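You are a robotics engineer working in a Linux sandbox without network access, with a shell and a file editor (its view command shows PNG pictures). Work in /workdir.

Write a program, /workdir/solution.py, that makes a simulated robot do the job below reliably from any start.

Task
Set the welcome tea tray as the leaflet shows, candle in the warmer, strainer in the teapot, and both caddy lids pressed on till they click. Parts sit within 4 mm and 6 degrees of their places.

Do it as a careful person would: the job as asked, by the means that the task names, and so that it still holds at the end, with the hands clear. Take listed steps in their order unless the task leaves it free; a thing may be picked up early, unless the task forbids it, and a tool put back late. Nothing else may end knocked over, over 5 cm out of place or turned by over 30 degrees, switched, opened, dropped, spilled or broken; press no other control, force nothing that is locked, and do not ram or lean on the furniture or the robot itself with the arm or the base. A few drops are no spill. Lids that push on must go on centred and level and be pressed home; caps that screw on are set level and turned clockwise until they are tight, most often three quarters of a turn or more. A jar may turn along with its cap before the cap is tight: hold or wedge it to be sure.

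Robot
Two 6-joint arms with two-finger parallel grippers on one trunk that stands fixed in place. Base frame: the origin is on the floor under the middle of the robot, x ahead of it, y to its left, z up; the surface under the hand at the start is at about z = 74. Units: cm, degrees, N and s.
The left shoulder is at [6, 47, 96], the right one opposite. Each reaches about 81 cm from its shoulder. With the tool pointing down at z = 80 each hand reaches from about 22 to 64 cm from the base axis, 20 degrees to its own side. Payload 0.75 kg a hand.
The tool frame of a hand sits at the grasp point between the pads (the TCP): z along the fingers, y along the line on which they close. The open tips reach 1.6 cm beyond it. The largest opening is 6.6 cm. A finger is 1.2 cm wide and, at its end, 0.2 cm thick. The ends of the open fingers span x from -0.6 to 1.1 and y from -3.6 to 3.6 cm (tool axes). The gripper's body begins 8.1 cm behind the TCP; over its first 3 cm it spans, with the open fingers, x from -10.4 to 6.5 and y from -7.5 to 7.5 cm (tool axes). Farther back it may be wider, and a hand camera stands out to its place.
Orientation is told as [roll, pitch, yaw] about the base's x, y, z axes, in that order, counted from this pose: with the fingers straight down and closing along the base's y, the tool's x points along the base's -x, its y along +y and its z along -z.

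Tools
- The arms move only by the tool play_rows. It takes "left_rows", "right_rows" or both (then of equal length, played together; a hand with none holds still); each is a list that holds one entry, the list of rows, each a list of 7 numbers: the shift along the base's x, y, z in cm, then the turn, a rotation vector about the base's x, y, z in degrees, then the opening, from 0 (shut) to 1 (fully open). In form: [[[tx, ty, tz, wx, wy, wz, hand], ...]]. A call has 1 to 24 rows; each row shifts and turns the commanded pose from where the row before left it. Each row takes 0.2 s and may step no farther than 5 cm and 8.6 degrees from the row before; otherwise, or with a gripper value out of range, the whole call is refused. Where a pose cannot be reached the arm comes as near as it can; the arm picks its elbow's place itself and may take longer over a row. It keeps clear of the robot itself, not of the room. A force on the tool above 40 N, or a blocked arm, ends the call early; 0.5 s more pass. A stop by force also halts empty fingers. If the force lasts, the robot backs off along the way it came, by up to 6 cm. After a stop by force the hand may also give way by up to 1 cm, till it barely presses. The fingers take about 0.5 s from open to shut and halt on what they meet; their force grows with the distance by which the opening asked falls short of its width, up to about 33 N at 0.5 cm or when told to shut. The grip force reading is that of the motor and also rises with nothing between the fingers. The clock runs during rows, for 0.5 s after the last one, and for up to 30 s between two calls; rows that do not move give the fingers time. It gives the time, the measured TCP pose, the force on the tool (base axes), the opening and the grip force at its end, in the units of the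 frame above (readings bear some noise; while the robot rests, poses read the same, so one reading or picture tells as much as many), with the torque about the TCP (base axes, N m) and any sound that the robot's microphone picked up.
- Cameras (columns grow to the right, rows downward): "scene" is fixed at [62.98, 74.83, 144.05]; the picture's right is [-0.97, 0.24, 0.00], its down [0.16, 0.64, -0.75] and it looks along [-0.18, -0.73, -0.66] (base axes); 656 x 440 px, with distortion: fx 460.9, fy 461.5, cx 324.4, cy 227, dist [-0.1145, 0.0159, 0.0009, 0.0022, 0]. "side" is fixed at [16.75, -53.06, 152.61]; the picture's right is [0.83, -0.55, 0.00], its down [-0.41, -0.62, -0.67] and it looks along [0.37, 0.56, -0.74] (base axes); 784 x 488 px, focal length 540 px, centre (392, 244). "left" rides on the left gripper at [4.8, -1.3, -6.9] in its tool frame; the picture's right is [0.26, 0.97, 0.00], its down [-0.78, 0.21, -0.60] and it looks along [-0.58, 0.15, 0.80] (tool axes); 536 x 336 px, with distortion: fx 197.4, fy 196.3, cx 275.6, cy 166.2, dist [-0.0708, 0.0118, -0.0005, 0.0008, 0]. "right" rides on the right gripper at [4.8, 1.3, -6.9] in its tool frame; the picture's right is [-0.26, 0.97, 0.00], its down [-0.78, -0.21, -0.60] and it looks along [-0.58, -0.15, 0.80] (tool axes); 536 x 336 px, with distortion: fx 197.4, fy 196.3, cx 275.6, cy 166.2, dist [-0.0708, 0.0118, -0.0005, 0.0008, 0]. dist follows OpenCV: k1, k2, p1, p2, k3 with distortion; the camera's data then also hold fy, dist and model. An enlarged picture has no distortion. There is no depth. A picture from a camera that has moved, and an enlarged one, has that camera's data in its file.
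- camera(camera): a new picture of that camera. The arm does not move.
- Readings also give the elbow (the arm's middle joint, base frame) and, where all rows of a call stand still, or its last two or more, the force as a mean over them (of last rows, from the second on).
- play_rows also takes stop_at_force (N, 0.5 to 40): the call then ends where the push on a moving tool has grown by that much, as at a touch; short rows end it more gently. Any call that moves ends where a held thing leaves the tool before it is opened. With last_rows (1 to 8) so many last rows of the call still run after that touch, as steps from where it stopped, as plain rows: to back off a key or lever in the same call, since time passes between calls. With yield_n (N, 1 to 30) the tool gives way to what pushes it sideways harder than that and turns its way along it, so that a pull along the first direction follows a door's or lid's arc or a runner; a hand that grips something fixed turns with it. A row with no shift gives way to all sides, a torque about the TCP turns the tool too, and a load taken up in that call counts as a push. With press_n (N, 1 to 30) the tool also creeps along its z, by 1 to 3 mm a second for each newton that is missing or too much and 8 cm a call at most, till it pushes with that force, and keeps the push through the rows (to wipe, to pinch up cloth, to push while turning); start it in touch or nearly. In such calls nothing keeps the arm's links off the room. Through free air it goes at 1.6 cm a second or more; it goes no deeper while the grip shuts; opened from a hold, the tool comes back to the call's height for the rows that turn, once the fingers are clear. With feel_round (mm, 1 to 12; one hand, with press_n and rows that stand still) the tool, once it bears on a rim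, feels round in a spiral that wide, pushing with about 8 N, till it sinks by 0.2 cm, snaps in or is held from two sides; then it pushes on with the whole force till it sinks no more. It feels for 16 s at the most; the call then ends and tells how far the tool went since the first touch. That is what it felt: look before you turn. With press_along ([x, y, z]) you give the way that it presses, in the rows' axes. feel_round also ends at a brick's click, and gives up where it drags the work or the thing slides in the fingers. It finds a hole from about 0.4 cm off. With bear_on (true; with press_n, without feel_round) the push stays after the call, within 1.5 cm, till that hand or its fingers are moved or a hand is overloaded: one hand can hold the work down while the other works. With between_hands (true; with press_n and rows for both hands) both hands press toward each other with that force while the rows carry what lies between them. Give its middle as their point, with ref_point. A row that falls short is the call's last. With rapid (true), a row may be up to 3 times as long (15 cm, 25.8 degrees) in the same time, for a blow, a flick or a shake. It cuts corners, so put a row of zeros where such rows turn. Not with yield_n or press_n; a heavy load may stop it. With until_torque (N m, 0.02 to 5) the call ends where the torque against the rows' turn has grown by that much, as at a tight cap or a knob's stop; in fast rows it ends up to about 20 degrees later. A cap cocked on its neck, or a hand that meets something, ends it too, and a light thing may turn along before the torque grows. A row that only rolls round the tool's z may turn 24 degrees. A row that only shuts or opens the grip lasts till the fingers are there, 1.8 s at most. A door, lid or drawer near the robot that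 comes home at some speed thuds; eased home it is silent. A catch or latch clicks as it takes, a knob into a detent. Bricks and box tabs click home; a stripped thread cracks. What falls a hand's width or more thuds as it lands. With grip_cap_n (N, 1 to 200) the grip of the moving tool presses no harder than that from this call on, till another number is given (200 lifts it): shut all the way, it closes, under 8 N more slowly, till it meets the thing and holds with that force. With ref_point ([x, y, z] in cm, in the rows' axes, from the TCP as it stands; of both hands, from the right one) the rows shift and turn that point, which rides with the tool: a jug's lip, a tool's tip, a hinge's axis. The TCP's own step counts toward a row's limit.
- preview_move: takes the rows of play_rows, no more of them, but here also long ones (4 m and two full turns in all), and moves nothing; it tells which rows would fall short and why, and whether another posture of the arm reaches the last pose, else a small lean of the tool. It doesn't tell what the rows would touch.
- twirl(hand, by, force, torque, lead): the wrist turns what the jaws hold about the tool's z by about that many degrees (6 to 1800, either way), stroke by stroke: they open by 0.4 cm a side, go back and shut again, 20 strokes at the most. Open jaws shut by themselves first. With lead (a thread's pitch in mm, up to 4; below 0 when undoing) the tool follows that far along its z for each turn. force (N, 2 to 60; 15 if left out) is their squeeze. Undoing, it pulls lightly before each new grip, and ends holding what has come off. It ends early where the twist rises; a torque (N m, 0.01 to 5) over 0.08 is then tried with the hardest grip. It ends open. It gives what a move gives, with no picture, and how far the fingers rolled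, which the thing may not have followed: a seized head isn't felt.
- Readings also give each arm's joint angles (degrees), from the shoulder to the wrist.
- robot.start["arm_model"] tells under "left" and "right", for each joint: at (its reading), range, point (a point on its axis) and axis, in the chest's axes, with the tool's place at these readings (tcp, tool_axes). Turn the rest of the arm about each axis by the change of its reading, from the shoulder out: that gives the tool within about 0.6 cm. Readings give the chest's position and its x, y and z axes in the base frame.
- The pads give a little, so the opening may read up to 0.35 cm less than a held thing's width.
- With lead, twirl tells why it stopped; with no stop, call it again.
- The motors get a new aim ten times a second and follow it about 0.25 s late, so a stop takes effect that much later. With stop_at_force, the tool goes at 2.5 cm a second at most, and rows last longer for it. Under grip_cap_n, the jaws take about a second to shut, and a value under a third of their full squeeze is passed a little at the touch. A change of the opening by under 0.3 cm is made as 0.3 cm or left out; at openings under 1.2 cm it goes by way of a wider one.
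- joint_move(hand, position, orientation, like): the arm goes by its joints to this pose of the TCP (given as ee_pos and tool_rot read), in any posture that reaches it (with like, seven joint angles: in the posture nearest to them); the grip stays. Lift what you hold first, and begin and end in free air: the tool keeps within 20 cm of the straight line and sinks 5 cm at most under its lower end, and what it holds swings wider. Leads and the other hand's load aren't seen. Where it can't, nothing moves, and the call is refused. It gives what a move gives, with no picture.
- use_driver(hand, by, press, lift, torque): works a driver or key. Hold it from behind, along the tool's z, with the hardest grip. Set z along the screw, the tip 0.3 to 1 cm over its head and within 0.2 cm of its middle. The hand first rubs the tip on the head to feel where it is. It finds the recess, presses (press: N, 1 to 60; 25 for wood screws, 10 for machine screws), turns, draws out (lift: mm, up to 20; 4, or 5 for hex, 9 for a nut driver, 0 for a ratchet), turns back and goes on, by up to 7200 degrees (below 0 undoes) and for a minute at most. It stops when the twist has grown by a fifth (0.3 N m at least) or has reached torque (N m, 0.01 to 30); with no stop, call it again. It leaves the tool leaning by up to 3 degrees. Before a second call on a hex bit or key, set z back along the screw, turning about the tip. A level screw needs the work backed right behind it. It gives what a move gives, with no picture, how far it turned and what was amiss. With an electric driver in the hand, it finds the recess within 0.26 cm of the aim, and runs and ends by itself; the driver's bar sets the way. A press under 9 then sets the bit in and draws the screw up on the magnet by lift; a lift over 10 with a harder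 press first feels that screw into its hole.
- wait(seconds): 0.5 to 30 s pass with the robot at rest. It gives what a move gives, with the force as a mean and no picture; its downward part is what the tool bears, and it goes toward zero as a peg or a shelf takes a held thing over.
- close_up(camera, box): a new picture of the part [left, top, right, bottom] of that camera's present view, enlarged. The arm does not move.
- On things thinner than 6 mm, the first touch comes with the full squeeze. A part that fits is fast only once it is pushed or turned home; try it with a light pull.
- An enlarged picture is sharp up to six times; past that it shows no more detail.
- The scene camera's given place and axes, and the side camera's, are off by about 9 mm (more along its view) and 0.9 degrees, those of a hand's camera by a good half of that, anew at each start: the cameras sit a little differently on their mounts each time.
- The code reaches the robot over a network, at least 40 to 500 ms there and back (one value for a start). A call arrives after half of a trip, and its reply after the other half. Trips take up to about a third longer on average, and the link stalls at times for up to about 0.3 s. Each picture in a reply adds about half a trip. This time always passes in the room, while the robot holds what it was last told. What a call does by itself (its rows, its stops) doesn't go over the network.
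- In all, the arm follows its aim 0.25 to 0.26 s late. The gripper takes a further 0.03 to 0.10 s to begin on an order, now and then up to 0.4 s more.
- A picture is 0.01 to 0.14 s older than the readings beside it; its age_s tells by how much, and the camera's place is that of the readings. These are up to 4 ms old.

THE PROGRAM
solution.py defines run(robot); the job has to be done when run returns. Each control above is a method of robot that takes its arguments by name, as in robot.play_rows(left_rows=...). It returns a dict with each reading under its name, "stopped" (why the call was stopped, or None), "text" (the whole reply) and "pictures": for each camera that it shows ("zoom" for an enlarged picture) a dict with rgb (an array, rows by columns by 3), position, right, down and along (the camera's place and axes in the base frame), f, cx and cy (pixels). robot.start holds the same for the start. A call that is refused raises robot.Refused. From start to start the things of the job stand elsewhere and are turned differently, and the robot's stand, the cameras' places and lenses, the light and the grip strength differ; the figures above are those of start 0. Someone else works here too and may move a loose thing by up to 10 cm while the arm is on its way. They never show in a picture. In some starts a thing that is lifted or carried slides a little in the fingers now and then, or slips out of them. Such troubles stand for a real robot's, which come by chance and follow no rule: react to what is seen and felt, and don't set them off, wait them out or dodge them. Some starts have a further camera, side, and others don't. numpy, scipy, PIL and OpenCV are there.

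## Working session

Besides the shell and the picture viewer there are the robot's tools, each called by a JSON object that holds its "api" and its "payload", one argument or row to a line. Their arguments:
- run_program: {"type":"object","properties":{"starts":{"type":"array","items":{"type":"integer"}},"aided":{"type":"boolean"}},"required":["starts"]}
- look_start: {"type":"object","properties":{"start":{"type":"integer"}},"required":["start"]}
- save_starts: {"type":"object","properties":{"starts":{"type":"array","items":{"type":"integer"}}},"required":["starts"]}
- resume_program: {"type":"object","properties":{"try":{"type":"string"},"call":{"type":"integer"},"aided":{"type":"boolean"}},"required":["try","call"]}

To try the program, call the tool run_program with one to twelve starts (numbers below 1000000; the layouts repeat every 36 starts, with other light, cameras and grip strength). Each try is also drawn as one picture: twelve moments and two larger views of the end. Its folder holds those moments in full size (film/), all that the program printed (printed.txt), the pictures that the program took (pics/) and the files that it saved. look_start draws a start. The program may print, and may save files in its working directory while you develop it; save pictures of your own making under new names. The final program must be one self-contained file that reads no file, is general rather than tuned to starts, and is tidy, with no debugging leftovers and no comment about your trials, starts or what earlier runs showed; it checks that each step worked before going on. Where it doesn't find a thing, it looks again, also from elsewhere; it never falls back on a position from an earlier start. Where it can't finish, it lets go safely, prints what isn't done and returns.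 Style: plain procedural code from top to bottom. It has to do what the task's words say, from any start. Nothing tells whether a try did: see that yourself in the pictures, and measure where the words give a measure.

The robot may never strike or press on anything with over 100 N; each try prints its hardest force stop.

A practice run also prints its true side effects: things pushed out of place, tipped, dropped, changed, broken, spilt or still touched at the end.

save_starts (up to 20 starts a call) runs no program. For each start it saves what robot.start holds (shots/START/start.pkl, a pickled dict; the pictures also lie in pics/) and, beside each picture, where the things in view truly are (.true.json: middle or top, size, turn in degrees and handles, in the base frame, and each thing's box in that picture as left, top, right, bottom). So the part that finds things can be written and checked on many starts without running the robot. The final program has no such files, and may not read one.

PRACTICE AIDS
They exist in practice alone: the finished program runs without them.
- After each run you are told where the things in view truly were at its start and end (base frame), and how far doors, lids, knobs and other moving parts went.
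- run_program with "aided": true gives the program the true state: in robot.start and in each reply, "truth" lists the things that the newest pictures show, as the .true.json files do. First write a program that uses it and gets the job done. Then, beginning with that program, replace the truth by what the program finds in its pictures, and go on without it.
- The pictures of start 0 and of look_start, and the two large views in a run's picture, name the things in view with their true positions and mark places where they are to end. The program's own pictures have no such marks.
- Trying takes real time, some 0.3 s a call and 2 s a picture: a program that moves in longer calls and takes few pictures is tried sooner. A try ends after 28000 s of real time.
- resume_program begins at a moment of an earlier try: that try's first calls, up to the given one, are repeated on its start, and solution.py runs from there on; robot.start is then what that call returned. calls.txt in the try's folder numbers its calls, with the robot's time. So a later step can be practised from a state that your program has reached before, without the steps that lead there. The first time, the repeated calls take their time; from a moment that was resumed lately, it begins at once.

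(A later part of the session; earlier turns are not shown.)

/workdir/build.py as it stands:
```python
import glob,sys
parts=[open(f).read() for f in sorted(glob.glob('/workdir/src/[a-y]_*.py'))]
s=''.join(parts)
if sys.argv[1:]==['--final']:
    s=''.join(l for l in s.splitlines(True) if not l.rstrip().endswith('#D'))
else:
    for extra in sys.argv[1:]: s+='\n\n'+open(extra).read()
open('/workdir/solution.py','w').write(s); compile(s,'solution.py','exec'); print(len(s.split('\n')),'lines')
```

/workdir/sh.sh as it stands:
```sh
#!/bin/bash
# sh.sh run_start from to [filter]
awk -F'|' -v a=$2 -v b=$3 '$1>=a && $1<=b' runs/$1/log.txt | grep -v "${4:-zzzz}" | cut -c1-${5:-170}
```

```bash
cd /workdir && grep -H "strainer ->\|shift" runs/024_*/log.txt | cut -c1-150; ./sh.sh 024_start325 135 200 zzzz 150; ./sh.sh 024_start336 180 235 zzzz 150
```

```text
runs/024_start292/log.txt:161|strainer -> strainer left cost 2.5 tilt 24 spot False
runs/024_start292/log.txt:196|   shift [-0.00  0.24  0.00] miss [ 0.22 -0.08  0.39]
runs/024_start292/log.txt:234|   shift [-0.39 -0.01  0.00] miss [ 0.04 -0.18  0.38]
runs/024_start297/log.txt:126|strainer -> strainer left cost 1.9 tilt 12 spot False
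runs/024_start325/log.txt:134|strainer -> strainer left cost 2.0 tilt 12 spot False
runs/024_start325/log.txt:180|   shift [-0.27 -0.02  0.00] miss [-0.14  0.05 -0.11]
runs/024_start327/log.txt:135|strainer -> strainer left cost 2.4 tilt 18 spot False
runs/024_start330/log.txt:116|strainer -> strainer left cost 2.6 tilt 27 spot False
runs/024_start330/log.txt:159|   shift [-0.25  0.12  0.00] miss [0.07 0.00 0.13]
runs/024_start330/log.txt:194|   shift [-0.19 -0.25 -0.00] miss [-0.02 -0.07  0.09]
runs/024_start332/log.txt:146|strainer -> strainer left cost 2.9 tilt 21 spot False
runs/024_start332/log.txt:177|   shift [-0.07  0.23  0.00] miss [-0.01  0.07 -0.04]
runs/024_start332/log.txt:184|strainer -> strainer left cost 2.9 tilt 27 spot False
runs/024_start332/log.txt:217|   shift [-0.05 -0.27  0.00] miss [-0.14  0.13 -0.18]
runs/024_start332/log.txt:233|   shift [ 0.14 -0.25  0.00] miss [0.02 0.01 0.17]
runs/024_start336/log.txt:195|strainer -> strainer right cost 2.4 tilt 24 spot False
runs/024_start336/log.txt:207|strainer -> strainer right cost 2.4 tilt 24 spot False
runs/024_start339/log.txt:111|strainer -> strainer left cost 2.3 tilt 21 spot False
runs/024_start339/log.txt:146|   shift [ 0.39 -0.03  0.00] miss [-0.05  0.06 -0.02]
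runs/024_start339/log.txt:161|   shift [ 0.21 -0.13 -0.00] miss [-0.07  0.02  0.01]
runs/024_start343/log.txt:189|strainer -> strainer right cost 2.0 tilt 15 spot False
runs/024_start343/log.txt:224|   shift [-0.15  0.21  0.00] miss [-0.02 -0.03 -0.04]
runs/024_start346/log.txt:252|strainer -> strainer left cost 3.5 tilt 33 spot False
runs/024_start346/log.txt:285|   shift [-0.21 -0.15  0.00] miss [ 0.03 -0.02 -0.15]
runs/024_start352/log.txt:206|strainer -> strainer right cost 3.1 tilt 24 spot False
runs/024_start352/log.txt:245|   shift [ 0.31 -0.08  0.00] miss [-0.13  0.00 -0.15]
runs/024_start354/log.txt:194|strainer -> strainer left cost 3.7 tilt 39 spot False
runs/024_start354/log.txt:270|   shift [-0.04 -0.37  0.00] miss [ 0.03 -0.15  0.26]
136|   locate 0.75 [ 0.00 -0.00  0.00 -0.02 -0.01  0.00]
139|   locate 0.70 [-0.00 -0.00 -0.00  0.01  0.02 -0.00]
140|   grip miss [-0.16  0.03  0.11] width 4.82
141|  set down strainer strainer [55.37 13.83 82.51] lean 0
143|   in hand 0.69 [ 0.15  0.00 -0.06  0.27  0.89 -0.24]
145|   in hand 0.70 [-0.00 -0.01 -0.00  0.14 -0.05 -0.03]
147|   lower from [ 0.05 -0.05  4.38] to 3.10 left [ 0.11 -0.07  3.55]
148|   lower from [ 0.05 -0.05  4.38] to -0.15 left [ 0.20 -0.11  0.20]
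149|   lower from [ 0.05 -0.05  4.38] to -0.45 left [ 0.33 -0.22  0.04]
150|   in hand 0.69 [ 0.06  0.03  0.01 -0.21  0.83  0.03]
150|   down? [ 0.14 -0.10 -0.01] highest 0.01 lean 0.4
151|   sprang [ 0.24 -0.03  0.25] 5
153|   let go level 0.63 [ 0.11 -0.11 -0.01] askew 0.62 [ 0.16 -0.17 -0.04] lean 0.8 turn 0.0
153|   seat strainer lost False
155|   top view [ 0.31 -0.16 -0.00] (0.8338653445243835, 238) (0.5278869271278381, 71)
157|   locate 0.64 [ 0.00 -0.00  0.00 -0.01 -0.00 -0.00]
160|   locate 0.73 [ 0.01 -0.00 -0.00  0.01  0.00 -0.00]
161|   grip miss [ 0.06  0.01 -0.12] width 5.7
162|TROUBLE the grip on the strainer failed
164|find strainer left [55.54 13.65 82.51]
166|   recognise level 0.67 [55.39 13.86 82.50] lean 0 True
166|   recognise askew 0.67 [55.52 13.77 82.37] lean 1
166|   recognise level 0.00 [64.18 11.07 74.00] lean 0 False
166|   recognise askew 0.00 [64.18 11.07 74.00] lean 0
166|   recognise askew 0.42 [62.81 12.13 75.60] lean 6
168|   top view [ 0.27  0.02 -0.00] (0.8186073303222656, 239) (0.6687093377113342, 70)
170|   locate 0.67 [-0.00 -0.00 -0.00 -0.00 -0.00 -0.00]
173|   locate 0.74 [ 0.00 -0.00 -0.00 -0.01  0.00  0.00]
176|   grip miss [ 0.12 -0.06 -0.04] width 4.8
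180|   shift [-0.27 -0.02  0.00] miss [-0.14  0.05 -0.11]
181|   sprang [ 0.14 -0.17  0.02] 5
183|   let go level 0.66 [-0.33  0.09 -0.05] askew 0.66 [-0.35  0.06 -0.06] lean 0.6 turn 0.0
183|   seat strainer lost False
185|   top view [-0.11  0.05 -0.00] (0.8430289626121521, 238) (0.5522262454032898, 71)
185|lid -> lid left cost 2.8 tilt 36 spot False
187|   locate 0.61 [-0.04  0.03  0.02 -0.01 -0.01  0.00]
196|   locate 0.76 [-0.00  0.00  0.00  0.01 -0.01  0.00]
198|   grip miss [-0.04  0.02 -0.16] width 1.48
199|  set down lid lid [55.03 13.87 86.84] lean 0
180|   grip miss [ 0.15  0.11 -0.02] width 5.93
181|  set down teapot teapot [51.32 -2.22 79.13] lean 0
183|   in hand 0.70 [ 0.05 -0.06  0.17  0.19 -0.04 -1.00]
185|   in hand 0.70 [-0.01 -0.01  0.01  0.06 -0.03 -0.07]
190|   lower from [-0.11  0.00  0.82] to -0.15 left [ 0.23 -0.25  0.45]
191|   lower from [-0.11  0.00  0.82] to -0.45 left [ 0.16 -0.09  0.04]
192|   in hand 0.66 [-0.09 -0.01  0.05  0.04 -0.78 -0.21]
192|   down? [ 0.20 -0.09  0.02] highest 0.04 lean 0.5
193|   sprang [ 0.13  0.03 -0.04] 5
195|   let go level 0.71 [ 0.13 -0.02  0.03] askew 0.73 [ 0.19 -0.05  0.00] lean 0.5 turn 0.3
195|   seat teapot lost False
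195|strainer -> strainer right cost 2.4 tilt 24 spot False
198|   locate 0.75 [-0.00 -0.00  0.00 -0.01 -0.00  0.00]
201|   locate 0.72 [ 0.00  0.00 -0.00  0.00 -0.01  0.00]
202|   grip miss [ 0.01 -0.02 -0.09] width 5.7
203|TROUBLE the grip on the strainer failed
205|find strainer right [34.55 -4.30 74.03]
207|   recognise level 0.67 [34.25 -4.76 74.04] lean 0 False
207|   recognise askew 0.65 [34.59 -4.55 74.15] lean 7
207|   recognise level 0.67 [34.26 -4.76 74.00] lean 0 False
207|   recognise askew 0.68 [34.25 -4.77 74.19] lean 1
207|   recognise askew 0.67 [33.99 -4.93 74.53] lean 2
207|strainer -> strainer right cost 2.4 tilt 24 spot False
209|   locate 0.72 [ 0.00  0.00  0.00 -0.01 -0.00  0.00]
213|   locate 0.70 [-0.01 -0.01  0.00 -0.02  0.00  0.00]
214|   grip miss [0.13 0.04 0.05] width 4.81
215|  set down strainer strainer [51.53 -2.30 82.54] lean 0
217|   in hand 0.70 [ 0.01  0.00 -0.01 -0.70  0.08  0.20]
219|   in hand 0.69 [ 0.03 -0.00 -0.01  0.02  0.26 -0.01]
224|   lower from [ 0.21 -0.03  4.55] to 3.10 left [-0.07 -0.01  3.39]
225|   lower from [ 0.21 -0.03  4.55] to -0.15 left [-0.10  0.11  0.20]
226|   lower from [ 0.21 -0.03  4.55] to -0.45 left [-0.04  0.29  0.01]
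227|   in hand 0.65 [ 0.03 -0.09 -0.00  0.84  0.47 -0.38]
227|   down? [-0.00  0.11 -0.01] highest 0.02 lean 0.6
228|   sprang [-0.03 -0.04  0.10] 5
230|   let go level 0.70 [-0.06  0.04 -0.06] askew 0.70 [-0.03  0.07 -0.09] lean 0.3 turn 0.0
230|   seat strainer lost False
232|   top view [-0.10  0.05  0.00] (0.8061072826385498, 252) (0.6473666429519653, 73)
232|lid -> lid right cost 2.3 tilt 21 spot False
234|   locate 0.77 [-0.01 -0.01  0.00  0.01 -0.01  0.00]
```

```bash
cd /workdir && export OMP_NUM_THREADS=1 OPENBLAS_NUM_THREADS=1 && python3 build.py --final && python3 lint.py | grep -v shadows; grep -nE "note\(|snapshot\(|DEV|open\(|pickle|truth|#D|\.load|imread|imwrite|sleep|TODO" solution.py; grep -n "^import\|^from\|print(" solution.py; python3 -m pyflakes solution.py 2>&1 | head; sed -n 1,310p solution.py
```

```text
2345 lines
unused globals ['run']
circle_spots default never overridden cell
spot_fallen default never overridden cell
spacing 23
spacing 1880
869:    """Finds where the camera sits, as read and in truth, by the open fingers. False if they do not show plainly."""
8:import collections
9:import functools
10:import itertools
12:import cv2
13:import numpy as np
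14:from scipy.spatial.transform import Rotation
1874:    print(f"The {thing['name']} does not show any more.")
2317:            print(trouble)
2323:        print("Nothing is done: the tray was not found.")
2335:            print(trouble)
2341:        print(trouble)
2344:    print("Not done: " + ", ".join(undone) if undone else "The tray is set.")
python3.13: No module named pyflakes
"""Sets the welcome tea tray as the leaflet shows.

The hands' cameras first look round the table. Models of the parts are fitted to the edges in the pictures, which gives
the parts' poses and the arms' errors at once. Then the leaflet's steps follow in order: each part is taken, looked at
in the fingers, lowered into its place and looked at again, and the caddies' lids are pressed till they click. A part
that has been moved or has slipped out is looked for and taken anew.
"""
import collections
import functools
import itertools

import cv2
import numpy as np
from scipy.spatial.transform import Rotation

# Units: cm, degrees, N. Poses are 4 x 4 matrices in the base frame.

TABLE = 74.0
UP = np.array([0.0, 0.0, 1.0])


# ------------------------------------------------------------------ poses

def pose(R=np.eye(3), p=(0, 0, 0)):
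    T = np.zeros(np.shape(R)[:-2] + (4, 4))
    T[..., :3, :3], T[..., :3, 3], T[..., 3, 3] = R, p, 1
    return T


def rot(axis, degrees):
    c, s = np.cos(np.radians(degrees)), np.sin(np.radians(degrees))
    i, j, k = (0, 1, 2) if axis == "z" else (2, 0, 1)
    R = np.zeros(np.shape(degrees) + (3, 3))
    R[..., i, i], R[..., i, j], R[..., j, i], R[..., j, j], R[..., k, k] = c, -s, s, c, 1
    return R


def inverse(T):
    return pose(T[:3, :3].T, -T[:3, :3].T @ T[:3, 3])


def apply(T, points):
    """Points moved by one pose, or a list of points moved by each of several poses."""
    return points @ T[..., :3, :3].swapaxes(-1, -2) + (T[:3, 3] if T.ndim == 2 else T[..., None, :3, 3])


def nudged(T, step):
    """T shifted by step[:3] and turned about its own origin by the rotation vector step[3:]."""
    return pose(Rotation.from_rotvec(step[3:], degrees=True).as_matrix() @ T[:3, :3], T[:3, 3] + step[:3])


def difference(A, B):
    """The step that takes B to A."""
    return np.r_[A[:3, 3] - B[:3, 3], Rotation.from_matrix(A[:3, :3] @ B[:3, :3].T).as_rotvec(degrees=True)]


def unit(v):
    return v / (np.linalg.norm(v, axis=-1, keepdims=True) + 1e-12)


def heading(v):
    return np.degrees(np.arctan2(v[1], v[0]))


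def lean(T):
    return np.degrees(np.arccos(np.clip(T[2, 2], -1, 1)))


def fallen(T):
    return lean(T) > 50


def upright(x, y, z=TABLE, yaw=0.0):
    return pose(rot("z", yaw), (x, y, z))


def shifted(T, shift):
    places = T[..., :3, 3] + shift
    return pose(np.broadcast_to(T[..., :3, :3], places.shape + (3,)), places)


def raised(T, height):
    return shifted(T, np.multiply.outer(height, UP))


def levelled(T):
    """T turned about its origin, the shortest way, till its z points up."""
    turn = unit(np.cross(T[:3, 2], UP)) * lean(T)
    return nudged(T, np.r_[0, 0, 0, turn])


# ------------------------------------------------------------------ the parts

# Each thing's kind, by its name. The "lid" is the teapot's; a "cap" is a caddy's lid.
KINDS = {"tray": "tray", "warmer": "warmer", "candle": "candle", "ring": "ring", "teapot": "teapot",
         "strainer": "strainer", "lid": "lid", "green caddy": "caddy", "red caddy": "caddy",
         "cap 1": "cap", "cap 2": "cap", "cup 1": "cup", "cup 2": "cup", "milk 1": "milk", "milk 2": "milk"}
# Cross sections as (radius, height over the foot), from the foot's middle outward and up.
# A third number marks a corner that shows as a circle in pictures.
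PROFILES = {
    "warmer": [(0, 0), (4.5, 0), (4.59, 0.08, 1), (4.59, 4.12, 1), (4.53, 4.2), (4.24, 4.2, 1), (4.22, 4.1),
               (4.22, 0.8, 1), (2.02, 0.8, 1), (2.0, 0.4, 1), (0, 0.4)],
    "candle": [(0, 0), (1.82, 0), (1.89, 0.05, 1), (1.89, 1.6, 1), (0, 1.6)],
    "ring": [(3.9, 0), (4.1, 0), (4.1, 0.7), (4.6, 0.7), (4.6, 0.87, 1), (3.35, 0.87, 1), (3.35, 1.7, 1),
             (3.16, 1.7, 1), (3.1, 1.6), (3.1, 0.87, 1), (1.98, 0.87, 1), (1.98, 0.7), (3.9, 0.7)],
    "teapot": [(0, 0), (3.0, 0), (3.0, 0.8), (3.9, 1.5), (4.54, 2.5), (4.78, 3.6), (4.66, 4.75), (4.15, 5.82),
               (3.46, 6.65), (3.0, 6.93), (3.0, 7.4, 1), (2.56, 7.4, 1), (2.56, 6.5), (4.2, 3.6), (2.6, 1.0), (0, 1.0)],
    "strainer": [(0, 0), (2.25, 0), (2.35, 0.18, 1), (2.35, 4.0), (3.0, 4.0), (3.0, 4.18, 1), (2.46, 4.18),
                 (2.46, 5.0, 1), (2.19, 5.0, 1), (2.19, 0.2), (0, 0.2)],
    "lid": [(0, 0), (2.1, 0), (2.1, 0.7), (2.7, 0.7, 1), (2.7, 1.0, 1), (0.72, 1.6), (0.8, 2.8, 1), (0.5, 3.1, 1),
            (0, 3.1)],
    "caddy": [(0, 0), (2.12, 0), (2.19, 0.08, 1), (2.19, 4.74, 1), (2.08, 4.76), (2.02, 5.9), (1.97, 6.0, 1), (0, 6.0)],
    "cap": [(2.15, 0, 1), (2.35, 0, 1), (2.35, 1.46, 1), (2.21, 1.6, 1), (0, 1.6), (0, 1.4), (2.15, 1.4, 1)],
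    "cup": [(0, 0), (2.0, 0), (2.09, 0.1, 1), (2.09, 1.05), (2.68, 1.96), (2.89, 5.2, 1), (2.59, 5.2, 1), (2.4, 2.2),
            (1.8, 1.3), (0, 1.3)],
    "milk": [(0, 0), (1.35, 0, 1), (1.7, 2.42), (1.82, 2.42), (1.82, 2.5, 1), (0, 2.5)],
}
# The teapot's handle and spout as tubes in its x-z plane: (x, z, radius). The handle points along x.
TUBES = [[(4.3, 5.6, 0.5), (6.3, 5.9, 0.5), (7.4, 5.3, 0.5), (7.8, 4.2, 0.5), (7.3, 3.0, 0.5), (6.0, 2.4, 0.5),
          (4.4, 2.2, 0.5)],
         [(-4.4, 3.4, 0.9), (-6.0, 4.8, 0.68), (-6.7, 7.0, 0.45)]]

# How a thing may come to rest after a fall: the leans of its axis, on its side and on its head.
LEANS = {"cup": (86, 180), "strainer": (81, 180), "caddy": (90,), "milk": (79, 180), "candle": (90,), "cap": (90, 180),
         "lid": (136,)}

# The tray: x along its length, from the warmer's end to the caddies' end.
TRAY_HALF, TRAY_RIM, TRAY_TOP, TRAY_DECK, TRAY_FLOOR = (14.6, 10.1), 0.55, 2.1, 1.56, 0.82
RECESSES = {"warmer": (-8.03, 3.6, 4.68), "green caddy": (3.03, 5.03, 2.28), "red caddy": (10.13, 5.03, 2.28),
            "cup 1": (2.02, -5.2, 2.19), "cup 2": (9.92, -5.2, 2.19),
            "milk 1": (-10.85, -6.2, 1.55), "milk 2": (-5.23, -6.2, 1.55)}
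DOT = 1.62  # the radius of the coloured dots in the caddies' recesses
# For each place: what it is on, how high over that thing's foot, and how high the rim is that leads into it.
SEATS = {name: ("tray", TRAY_FLOOR, TRAY_DECK - TRAY_FLOOR) for name in RECESSES}
SEATS.update({"candle": ("warmer", 0.4, 0.4), "ring": ("warmer", 3.5, 0.7), "teapot": ("ring", 0.87, 0.83),
              "strainer": ("teapot", 3.4, 4.0), "lid": ("strainer", 4.3, 0.7),
              "cap 1": ("green caddy", 4.75, 1.25), "cap 2": ("red caddy", 4.75, 1.25)})
# The leaflet's steps, by the places that they fill.
STEPS = [["warmer"], ["candle"], ["ring"], ["teapot"], ["strainer"], ["lid"], ["green caddy", "red caddy"],
         ["cap 1", "cap 2"], ["cup 1", "cup 2"], ["milk 1", "milk 2"]]
HANDLE_TURN = -60.0  # where the teapot's handle points, in the tray's frame
CLICK = 0.15  # a caddy's lid goes down by this much as it clicks
GRAIN = 0.04
# What counts as inside a thing: itself, also all below its overhangs, also its hollow.
BARE, ROOFED, SOLID = range(3)

# A finger in the tool frame. Cross sections: z, x from and to, inner and outer face beyond half the opening.
FINGER = np.array([(1.6, -0.12, 0.98, -0.05, 0.15), (-3.3, -1.95, 1.9, 0.4, 2.4), (-4.7, -2.6, 2.9, 0.55, 2.85),
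                   (-7.2, -2.3, 2.3, 0.7, 2.85)])
# Its three edges that the hand's camera sees against the background.
FINGER_EDGES = np.array([[(-0.14, -0.08, 1.6), (-2.32, 0.52, -4.43)], [(0.76, 0.18, 1.6), (1.52, 1.72, -2.06)],
                         [(-0.1, -0.07, 1.6), (1.0, -0.06, 1.6)]])
# The rest of the hand as balls (x, y, z, radius): rail, motor, wrist, camera, and the box on its stalk.
BALLS = np.array([(x, y, -8.4, 1.4) for x in (-1.7, 1.7) for y in np.linspace(-6.4, 6.4, 7)]
                 + [(-1.3, 0, -11.5, 3.2), (0, 0, -15.5, 3.2), (0, 0, -20, 4.0)]
                 + [(5.3, y, -8.1, 1.1) for y in (-1.3, 1.3)]
                 + [(x, y, z, 1.4) for x, z in ((-5.5, -12), (-8, -11.7), (-10.1, -10.8)) for y in (-1.1, 1.1)])
OPEN = 6.6


def section(kind):
    return np.array([corner[:2] for corner in PROFILES[kind]], float)


@functools.cache
def extent(kind):
    """Radius and height of the upright cylinder that holds the thing."""
    if kind == "tray":
        return float(np.hypot(*TRAY_HALF)), TRAY_TOP
    radius, height = section(kind).max(0)
    return (8.4 if kind == "teapot" else radius), height


def middle_of(thing):
    return apply(thing["pose"], UP * extent(thing["kind"])[1] / 2)


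def span_of(thing):
    """How far the thing reaches from its middle: sideways, and upward."""
    radius, height = extent(thing["kind"])
    return (np.hypot(radius, height / 2),) * 2 if fallen(thing["pose"]) else (radius + 0.5, height / 2)


def resting(kind, place, slant, yaw):
    """The pose of a thing that leans toward the yaw and rests on a level, with its middle over the place."""
    R = rot("z", yaw) @ rot("y", slant)
    depth = (section(kind) @ (np.sin(np.radians(slant)), -np.cos(np.radians(slant)))).max()
    return pose(R, place + depth * UP - R[..., 2] * (1, 1, 0) * extent(kind)[1] / 2)


def at_rest(thing):
    """The pose on the table into which a thing settles from where it is."""
    T, kind = thing["pose"], thing["kind"]
    if not fallen(T) or kind not in LEANS:
        return pose(levelled(T)[:3, :3], (*T[:2, 3], TABLE))
    nearest = min(LEANS[kind], key=lambda degrees: abs(degrees - lean(T)))
    return resting(kind, np.r_[middle_of(thing)[:2], TABLE], nearest, heading(T[:, 2]))


@functools.cache
def depth_table(kind, fill):
    """Signed distance to the surface, by height and radius, with a border of 1 cm."""
    size = np.ceil((section(kind).max(0) + 2) / GRAIN).astype(int)
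    full = np.zeros(size[::-1], np.uint8)
    cv2.fillPoly(full, [np.round((section(kind) + (0, 1)) / GRAIN).astype(np.int32)], 1)
    table = (cv2.distanceTransform(1 - full, cv2.DIST_L2, 5) - cv2.distanceTransform(full, cv2.DIST_L2, 5)) * GRAIN
    for axis in range(fill):
        table = np.flip(np.minimum.accumulate(np.flip(table, axis), axis), axis)
    return table


def tube_distance(tube, P):
    best = np.full(P.shape[:-1], np.inf)
    for (x0, z0, r0), (x1, z1, r1) in zip(tube, tube[1:]):
        dx, dz = P[..., 0] - x0, P[..., 2] - z0
        t = np.clip((dx * (x1 - x0) + dz * (z1 - z0)) / ((x1 - x0) ** 2 + (z1 - z0) ** 2), 0, 1)
        gap = np.sqrt((dx - t * (x1 - x0)) ** 2 + P[..., 1] ** 2 + (dz - t * (z1 - z0)) ** 2)
        best = np.minimum(best, gap - r0 - t * (r1 - r0))
    return best


def distance(kind, P, fill=BARE):
    """Signed distance from points in the thing's frame to its surface."""
    if kind == "tray":
        x, y, z = P[..., 0], P[..., 1], P[..., 2]
        out = np.maximum(abs(x) - TRAY_HALF[0], abs(y) - TRAY_HALF[1])
        hole = functools.reduce(np.maximum, [r - np.hypot(x - u, y - v) for u, v, r in RECESSES.values()])
        hollow = np.minimum(np.maximum(z - TRAY_DECK, np.minimum(hole, z - TRAY_FLOOR)), -out - TRAY_RIM)
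        return np.maximum(np.maximum(out, z - TRAY_TOP), hollow)
    table = depth_table(kind, fill)
    r, z = np.hypot(P[..., 0], P[..., 1]) / GRAIN, (P[..., 2] + 1) / GRAIN
    i, j = np.clip(z, 0, table.shape[0] - 1), np.minimum(r, table.shape[1] - 1)
    gap = table[np.rint(i).astype(int), np.rint(j).astype(int)] + np.hypot(z - i, r - j) * GRAIN * 0.8
    if kind == "teapot":
        for tube in TUBES:
            for floor in (-np.inf,) if fill == BARE else (-np.inf, 5.0, 6.8):
                gap = np.minimum(gap, tube_distance(tube, np.maximum(P, (-np.inf, -np.inf, floor))))
    return gap


def circle(x, y, z, radius, step):
    a = np.linspace(0, 2 * np.pi, int(np.clip(2 * np.pi * radius / step, 10, 110)), endpoint=False)
    return (np.c_[x + radius * np.cos(a), y + radius * np.sin(a), np.full(len(a), z)],
            np.c_[-np.sin(a), np.cos(a), np.zeros(len(a))])


def along(a, b, step):
    count = int(np.clip(np.linalg.norm(np.subtract(b, a)) / step, 1, 60))
    return a + np.outer((np.arange(count) + 0.5) / count, np.subtract(b, a))


def tray_edges(eye, step):
    parts = []
    for name, (u, v, r) in RECESSES.items():
        parts += [circle(u, v, TRAY_DECK, r, step), circle(u, v, TRAY_FLOOR, r, step)]
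        if KINDS[name] == "caddy":
            parts.append(circle(u, v, TRAY_FLOOR + 0.02, DOT, step))
    corners = np.array([(1, 1), (-1, 1), (-1, -1), (1, -1), (1, 1)]) * TRAY_HALF
    for a, b in zip(corners, corners[1:]):
        facing = unit(a + b) @ (eye[:2] - a) > 0
        line = along(np.r_[a, 0 if facing else TRAY_TOP], np.r_[b, 0 if facing else TRAY_TOP], 1.5 * step)
        parts.append((line, np.tile(unit(np.r_[b - a, 0]), (len(line), 1))))
    return parts


def round_edges(kind, eye, step):
    parts = [circle(0, 0, corner[1], corner[0], step) for corner in PROFILES[kind] if len(corner) == 3]
    points, reach, bearing = section(kind), np.hypot(eye[0], eye[1]), np.arctan2(eye[1], eye[0])
    top = points[:, 1].argmax()
    for k in range(1, top):
        a, b = points[k], points[k + 1]
        if b[1] - a[1] < 0.3:
            continue
        rz = along(a, b, step)
        slope = np.tile(unit(b - a), (len(rz), 1))
        if kind == "teapot" and 2 <= k <= top - 3:
            t = np.linalg.norm(rz - a, axis=1, keepdims=True) / np.linalg.norm(b - a)
            slope = unit((1 - t) * unit(b - points[k - 1]) + t * unit(points[k + 2] - a))
        cosine = (slope[:, 1] * rz[:, 0] - slope[:, 0] * (rz[:, 1] - eye[2])) / (slope[:, 1] * reach + 1e-9)
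        rz, slope, cosine = (w[abs(cosine) < 0.98] for w in (rz, slope, cosine))
        for side in (-1, 1):
            c, s = np.cos(bearing + side * np.arccos(cosine)), np.sin(bearing + side * np.arccos(cosine))
            parts.append((np.c_[rz[:, 0] * c, rz[:, 0] * s, rz[:, 1]],
                          np.c_[slope[:, 0] * c, slope[:, 0] * s, slope[:, 1]]))
    for tube in TUBES if kind == "teapot" else []:
        for a, b in zip(tube, tube[1:]):
            xzr = along(a, b, step)
            middle = np.c_[xzr[:, 0], np.zeros(len(xzr)), xzr[:, 1]]
            way = np.tile(unit(np.array([b[0] - a[0], 0, b[1] - a[1]])), (len(xzr), 1))
            across = unit(np.cross(way, middle - eye)) * xzr[:, 2:]
            parts += [(middle + across, way), (middle - across, way)]
    return parts


def finger_edges(step):
    parts = []
    for side in (-1, 1):
        for a, b in (FINGER_EDGES + (0, OPEN / 2, 0)) * (1, side, 1):
            line = along(a, b, step)
            parts.append((line, np.tile(unit(b - a), (len(line), 1))))
    return parts


def finger_sections(heights, width):
    """The corners of both fingers' cross sections at these heights: (finger, height, corner, xyz)."""
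    x0, x1, y0, y1 = (np.interp(-heights, -FINGER[:, 0], FINGER[:, k]) for k in range(1, 5))
    corners = np.array([(x, y + width / 2, heights) for x, y in ((x0, y0), (x1, y0), (x1, y1), (x0, y1))])
    return np.array([corners.transpose(2, 0, 1) * (1, side, 1) for side in (-1, 1)])
```

```bash
cd /workdir && grep -n "#" solution.py | cut -c1-150 | sed -n 1,200p
```

```text
16:# Units: cm, degrees, N. Poses are 4 x 4 matrices in the base frame.
22:# ------------------------------------------------------------------ poses
92:# ------------------------------------------------------------------ the parts
94:# Each thing's kind, by its name. The "lid" is the teapot's; a "cap" is a caddy's lid.
98:# Cross sections as (radius, height over the foot), from the foot's middle outward and up.
99:# A third number marks a corner that shows as a circle in pictures.
118:# The teapot's handle and spout as tubes in its x-z plane: (x, z, radius). The handle points along x.
123:# How a thing may come to rest after a fall: the leans of its axis, on its side and on its head.
127:# The tray: x along its length, from the warmer's end to the caddies' end.
132:DOT = 1.62  # the radius of the coloured dots in the caddies' recesses
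133:# For each place: what it is on, how high over that thing's foot, and how high the rim is that leads into it.
138:# The leaflet's steps, by the places that they fill.
141:HANDLE_TURN = -60.0  # where the teapot's handle points, in the tray's frame
142:CLICK = 0.15  # a caddy's lid goes down by this much as it clicks
144:# What counts as inside a thing: itself, also all below its overhangs, also its hollow.
147:# A finger in the tool frame. Cross sections: z, x from and to, inner and outer face beyond half the opening.
150:# Its three edges that the hand's camera sees against the background.
153:# The rest of the hand as balls (x, y, z, radius): rail, motor, wrist, camera, and the box on its stalk.
311:# ------------------------------------------------------------------ pictures and edges
312:# A thing is a dict with "name", "kind" and "pose". A view is a picture with the pose of its camera.
548:# ------------------------------------------------------------------ the arms
549:# The motors sag and stick, so each joint is told more than it is to go: ARMS keeps what it was last told ("aim"),
550:# where it reads ("q") and by how much it sags. "errors" are what the cameras tell about the readings: six joint
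551:# offsets, and six numbers of slack in the tool's own frame.
561:STIFFNESS = np.array([0.75, 4.6, 4.0, 0.18, 0.65, 0.18])  # N m per degree
768:# ------------------------------------------------------------------ what is known about the table
769:# One Kalman filter holds both arms' errors and the poses of all things, so each picture of a hand's camera
770:# calibrates the arm and locates the things at once. A held thing is kept apart, as its pose in the tool.
875:    # The camera's place is least sure along its view, so the search begins at several depths.
952:# ------------------------------------------------------------------ finding things afresh
955:# The circles (radius, height) by which a kind of thing is spotted.
960:# Where on a thing to take its colour (radius, height), and that colour beside the table's, in logarithms:
961:# red less green, blue less green, brightness.
1166:# ------------------------------------------------------------------ planning grips and ways
1168:# How a thing is taken: how far beside its axis (a wall is pinched), how far below its top the fingertips go, its
1169:# width there, the opening on the way, the squeeze, and the hand's greatest tilt.
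1177:# Where a round thing can be held across its axis, whichever way that points: height over the foot, and width.
1181:# How far the pads may go past the axis in such a hold, and what that costs.
1183:# In the tool frame: the point of the pads that grips, and the corner of the shut fingertips that presses.
1187:# The fingers open by this much at the least: to let go of a thing, and to get round it.
1189:# A pose of the hand that costs more than this is a tight one.
1192:# The robot's own stand reaches this far ahead and this high.
1359:        # The teapot's lid cannot be turned all the way: it drops upright from a slant.
1522:# ------------------------------------------------------------------ the first look round
1524:# Where a hand looks from: bearing from its shoulder toward the middle, distance, height, tilt, turn.
1629:# ------------------------------------------------------------------ keeping track of things
1631:# A fit that finds this share of a thing's edges leaves no doubt.
1879:# ------------------------------------------------------------------ taking, setting down and pressing
1902:    # The fingers centre the thing between them as they shut.
2025:    # A foot that bears on a rim slides away from the shoulder, so it is aimed a little short.
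2091:            # The arm stops late, so the thing lies some way back.
2101:# ------------------------------------------------------------------ the job
2104:# How far from its place in the leaflet the top of the stack may be left.
2215:                # The candle does not go in with the warmer on the tray: the warmer comes off for it.
```

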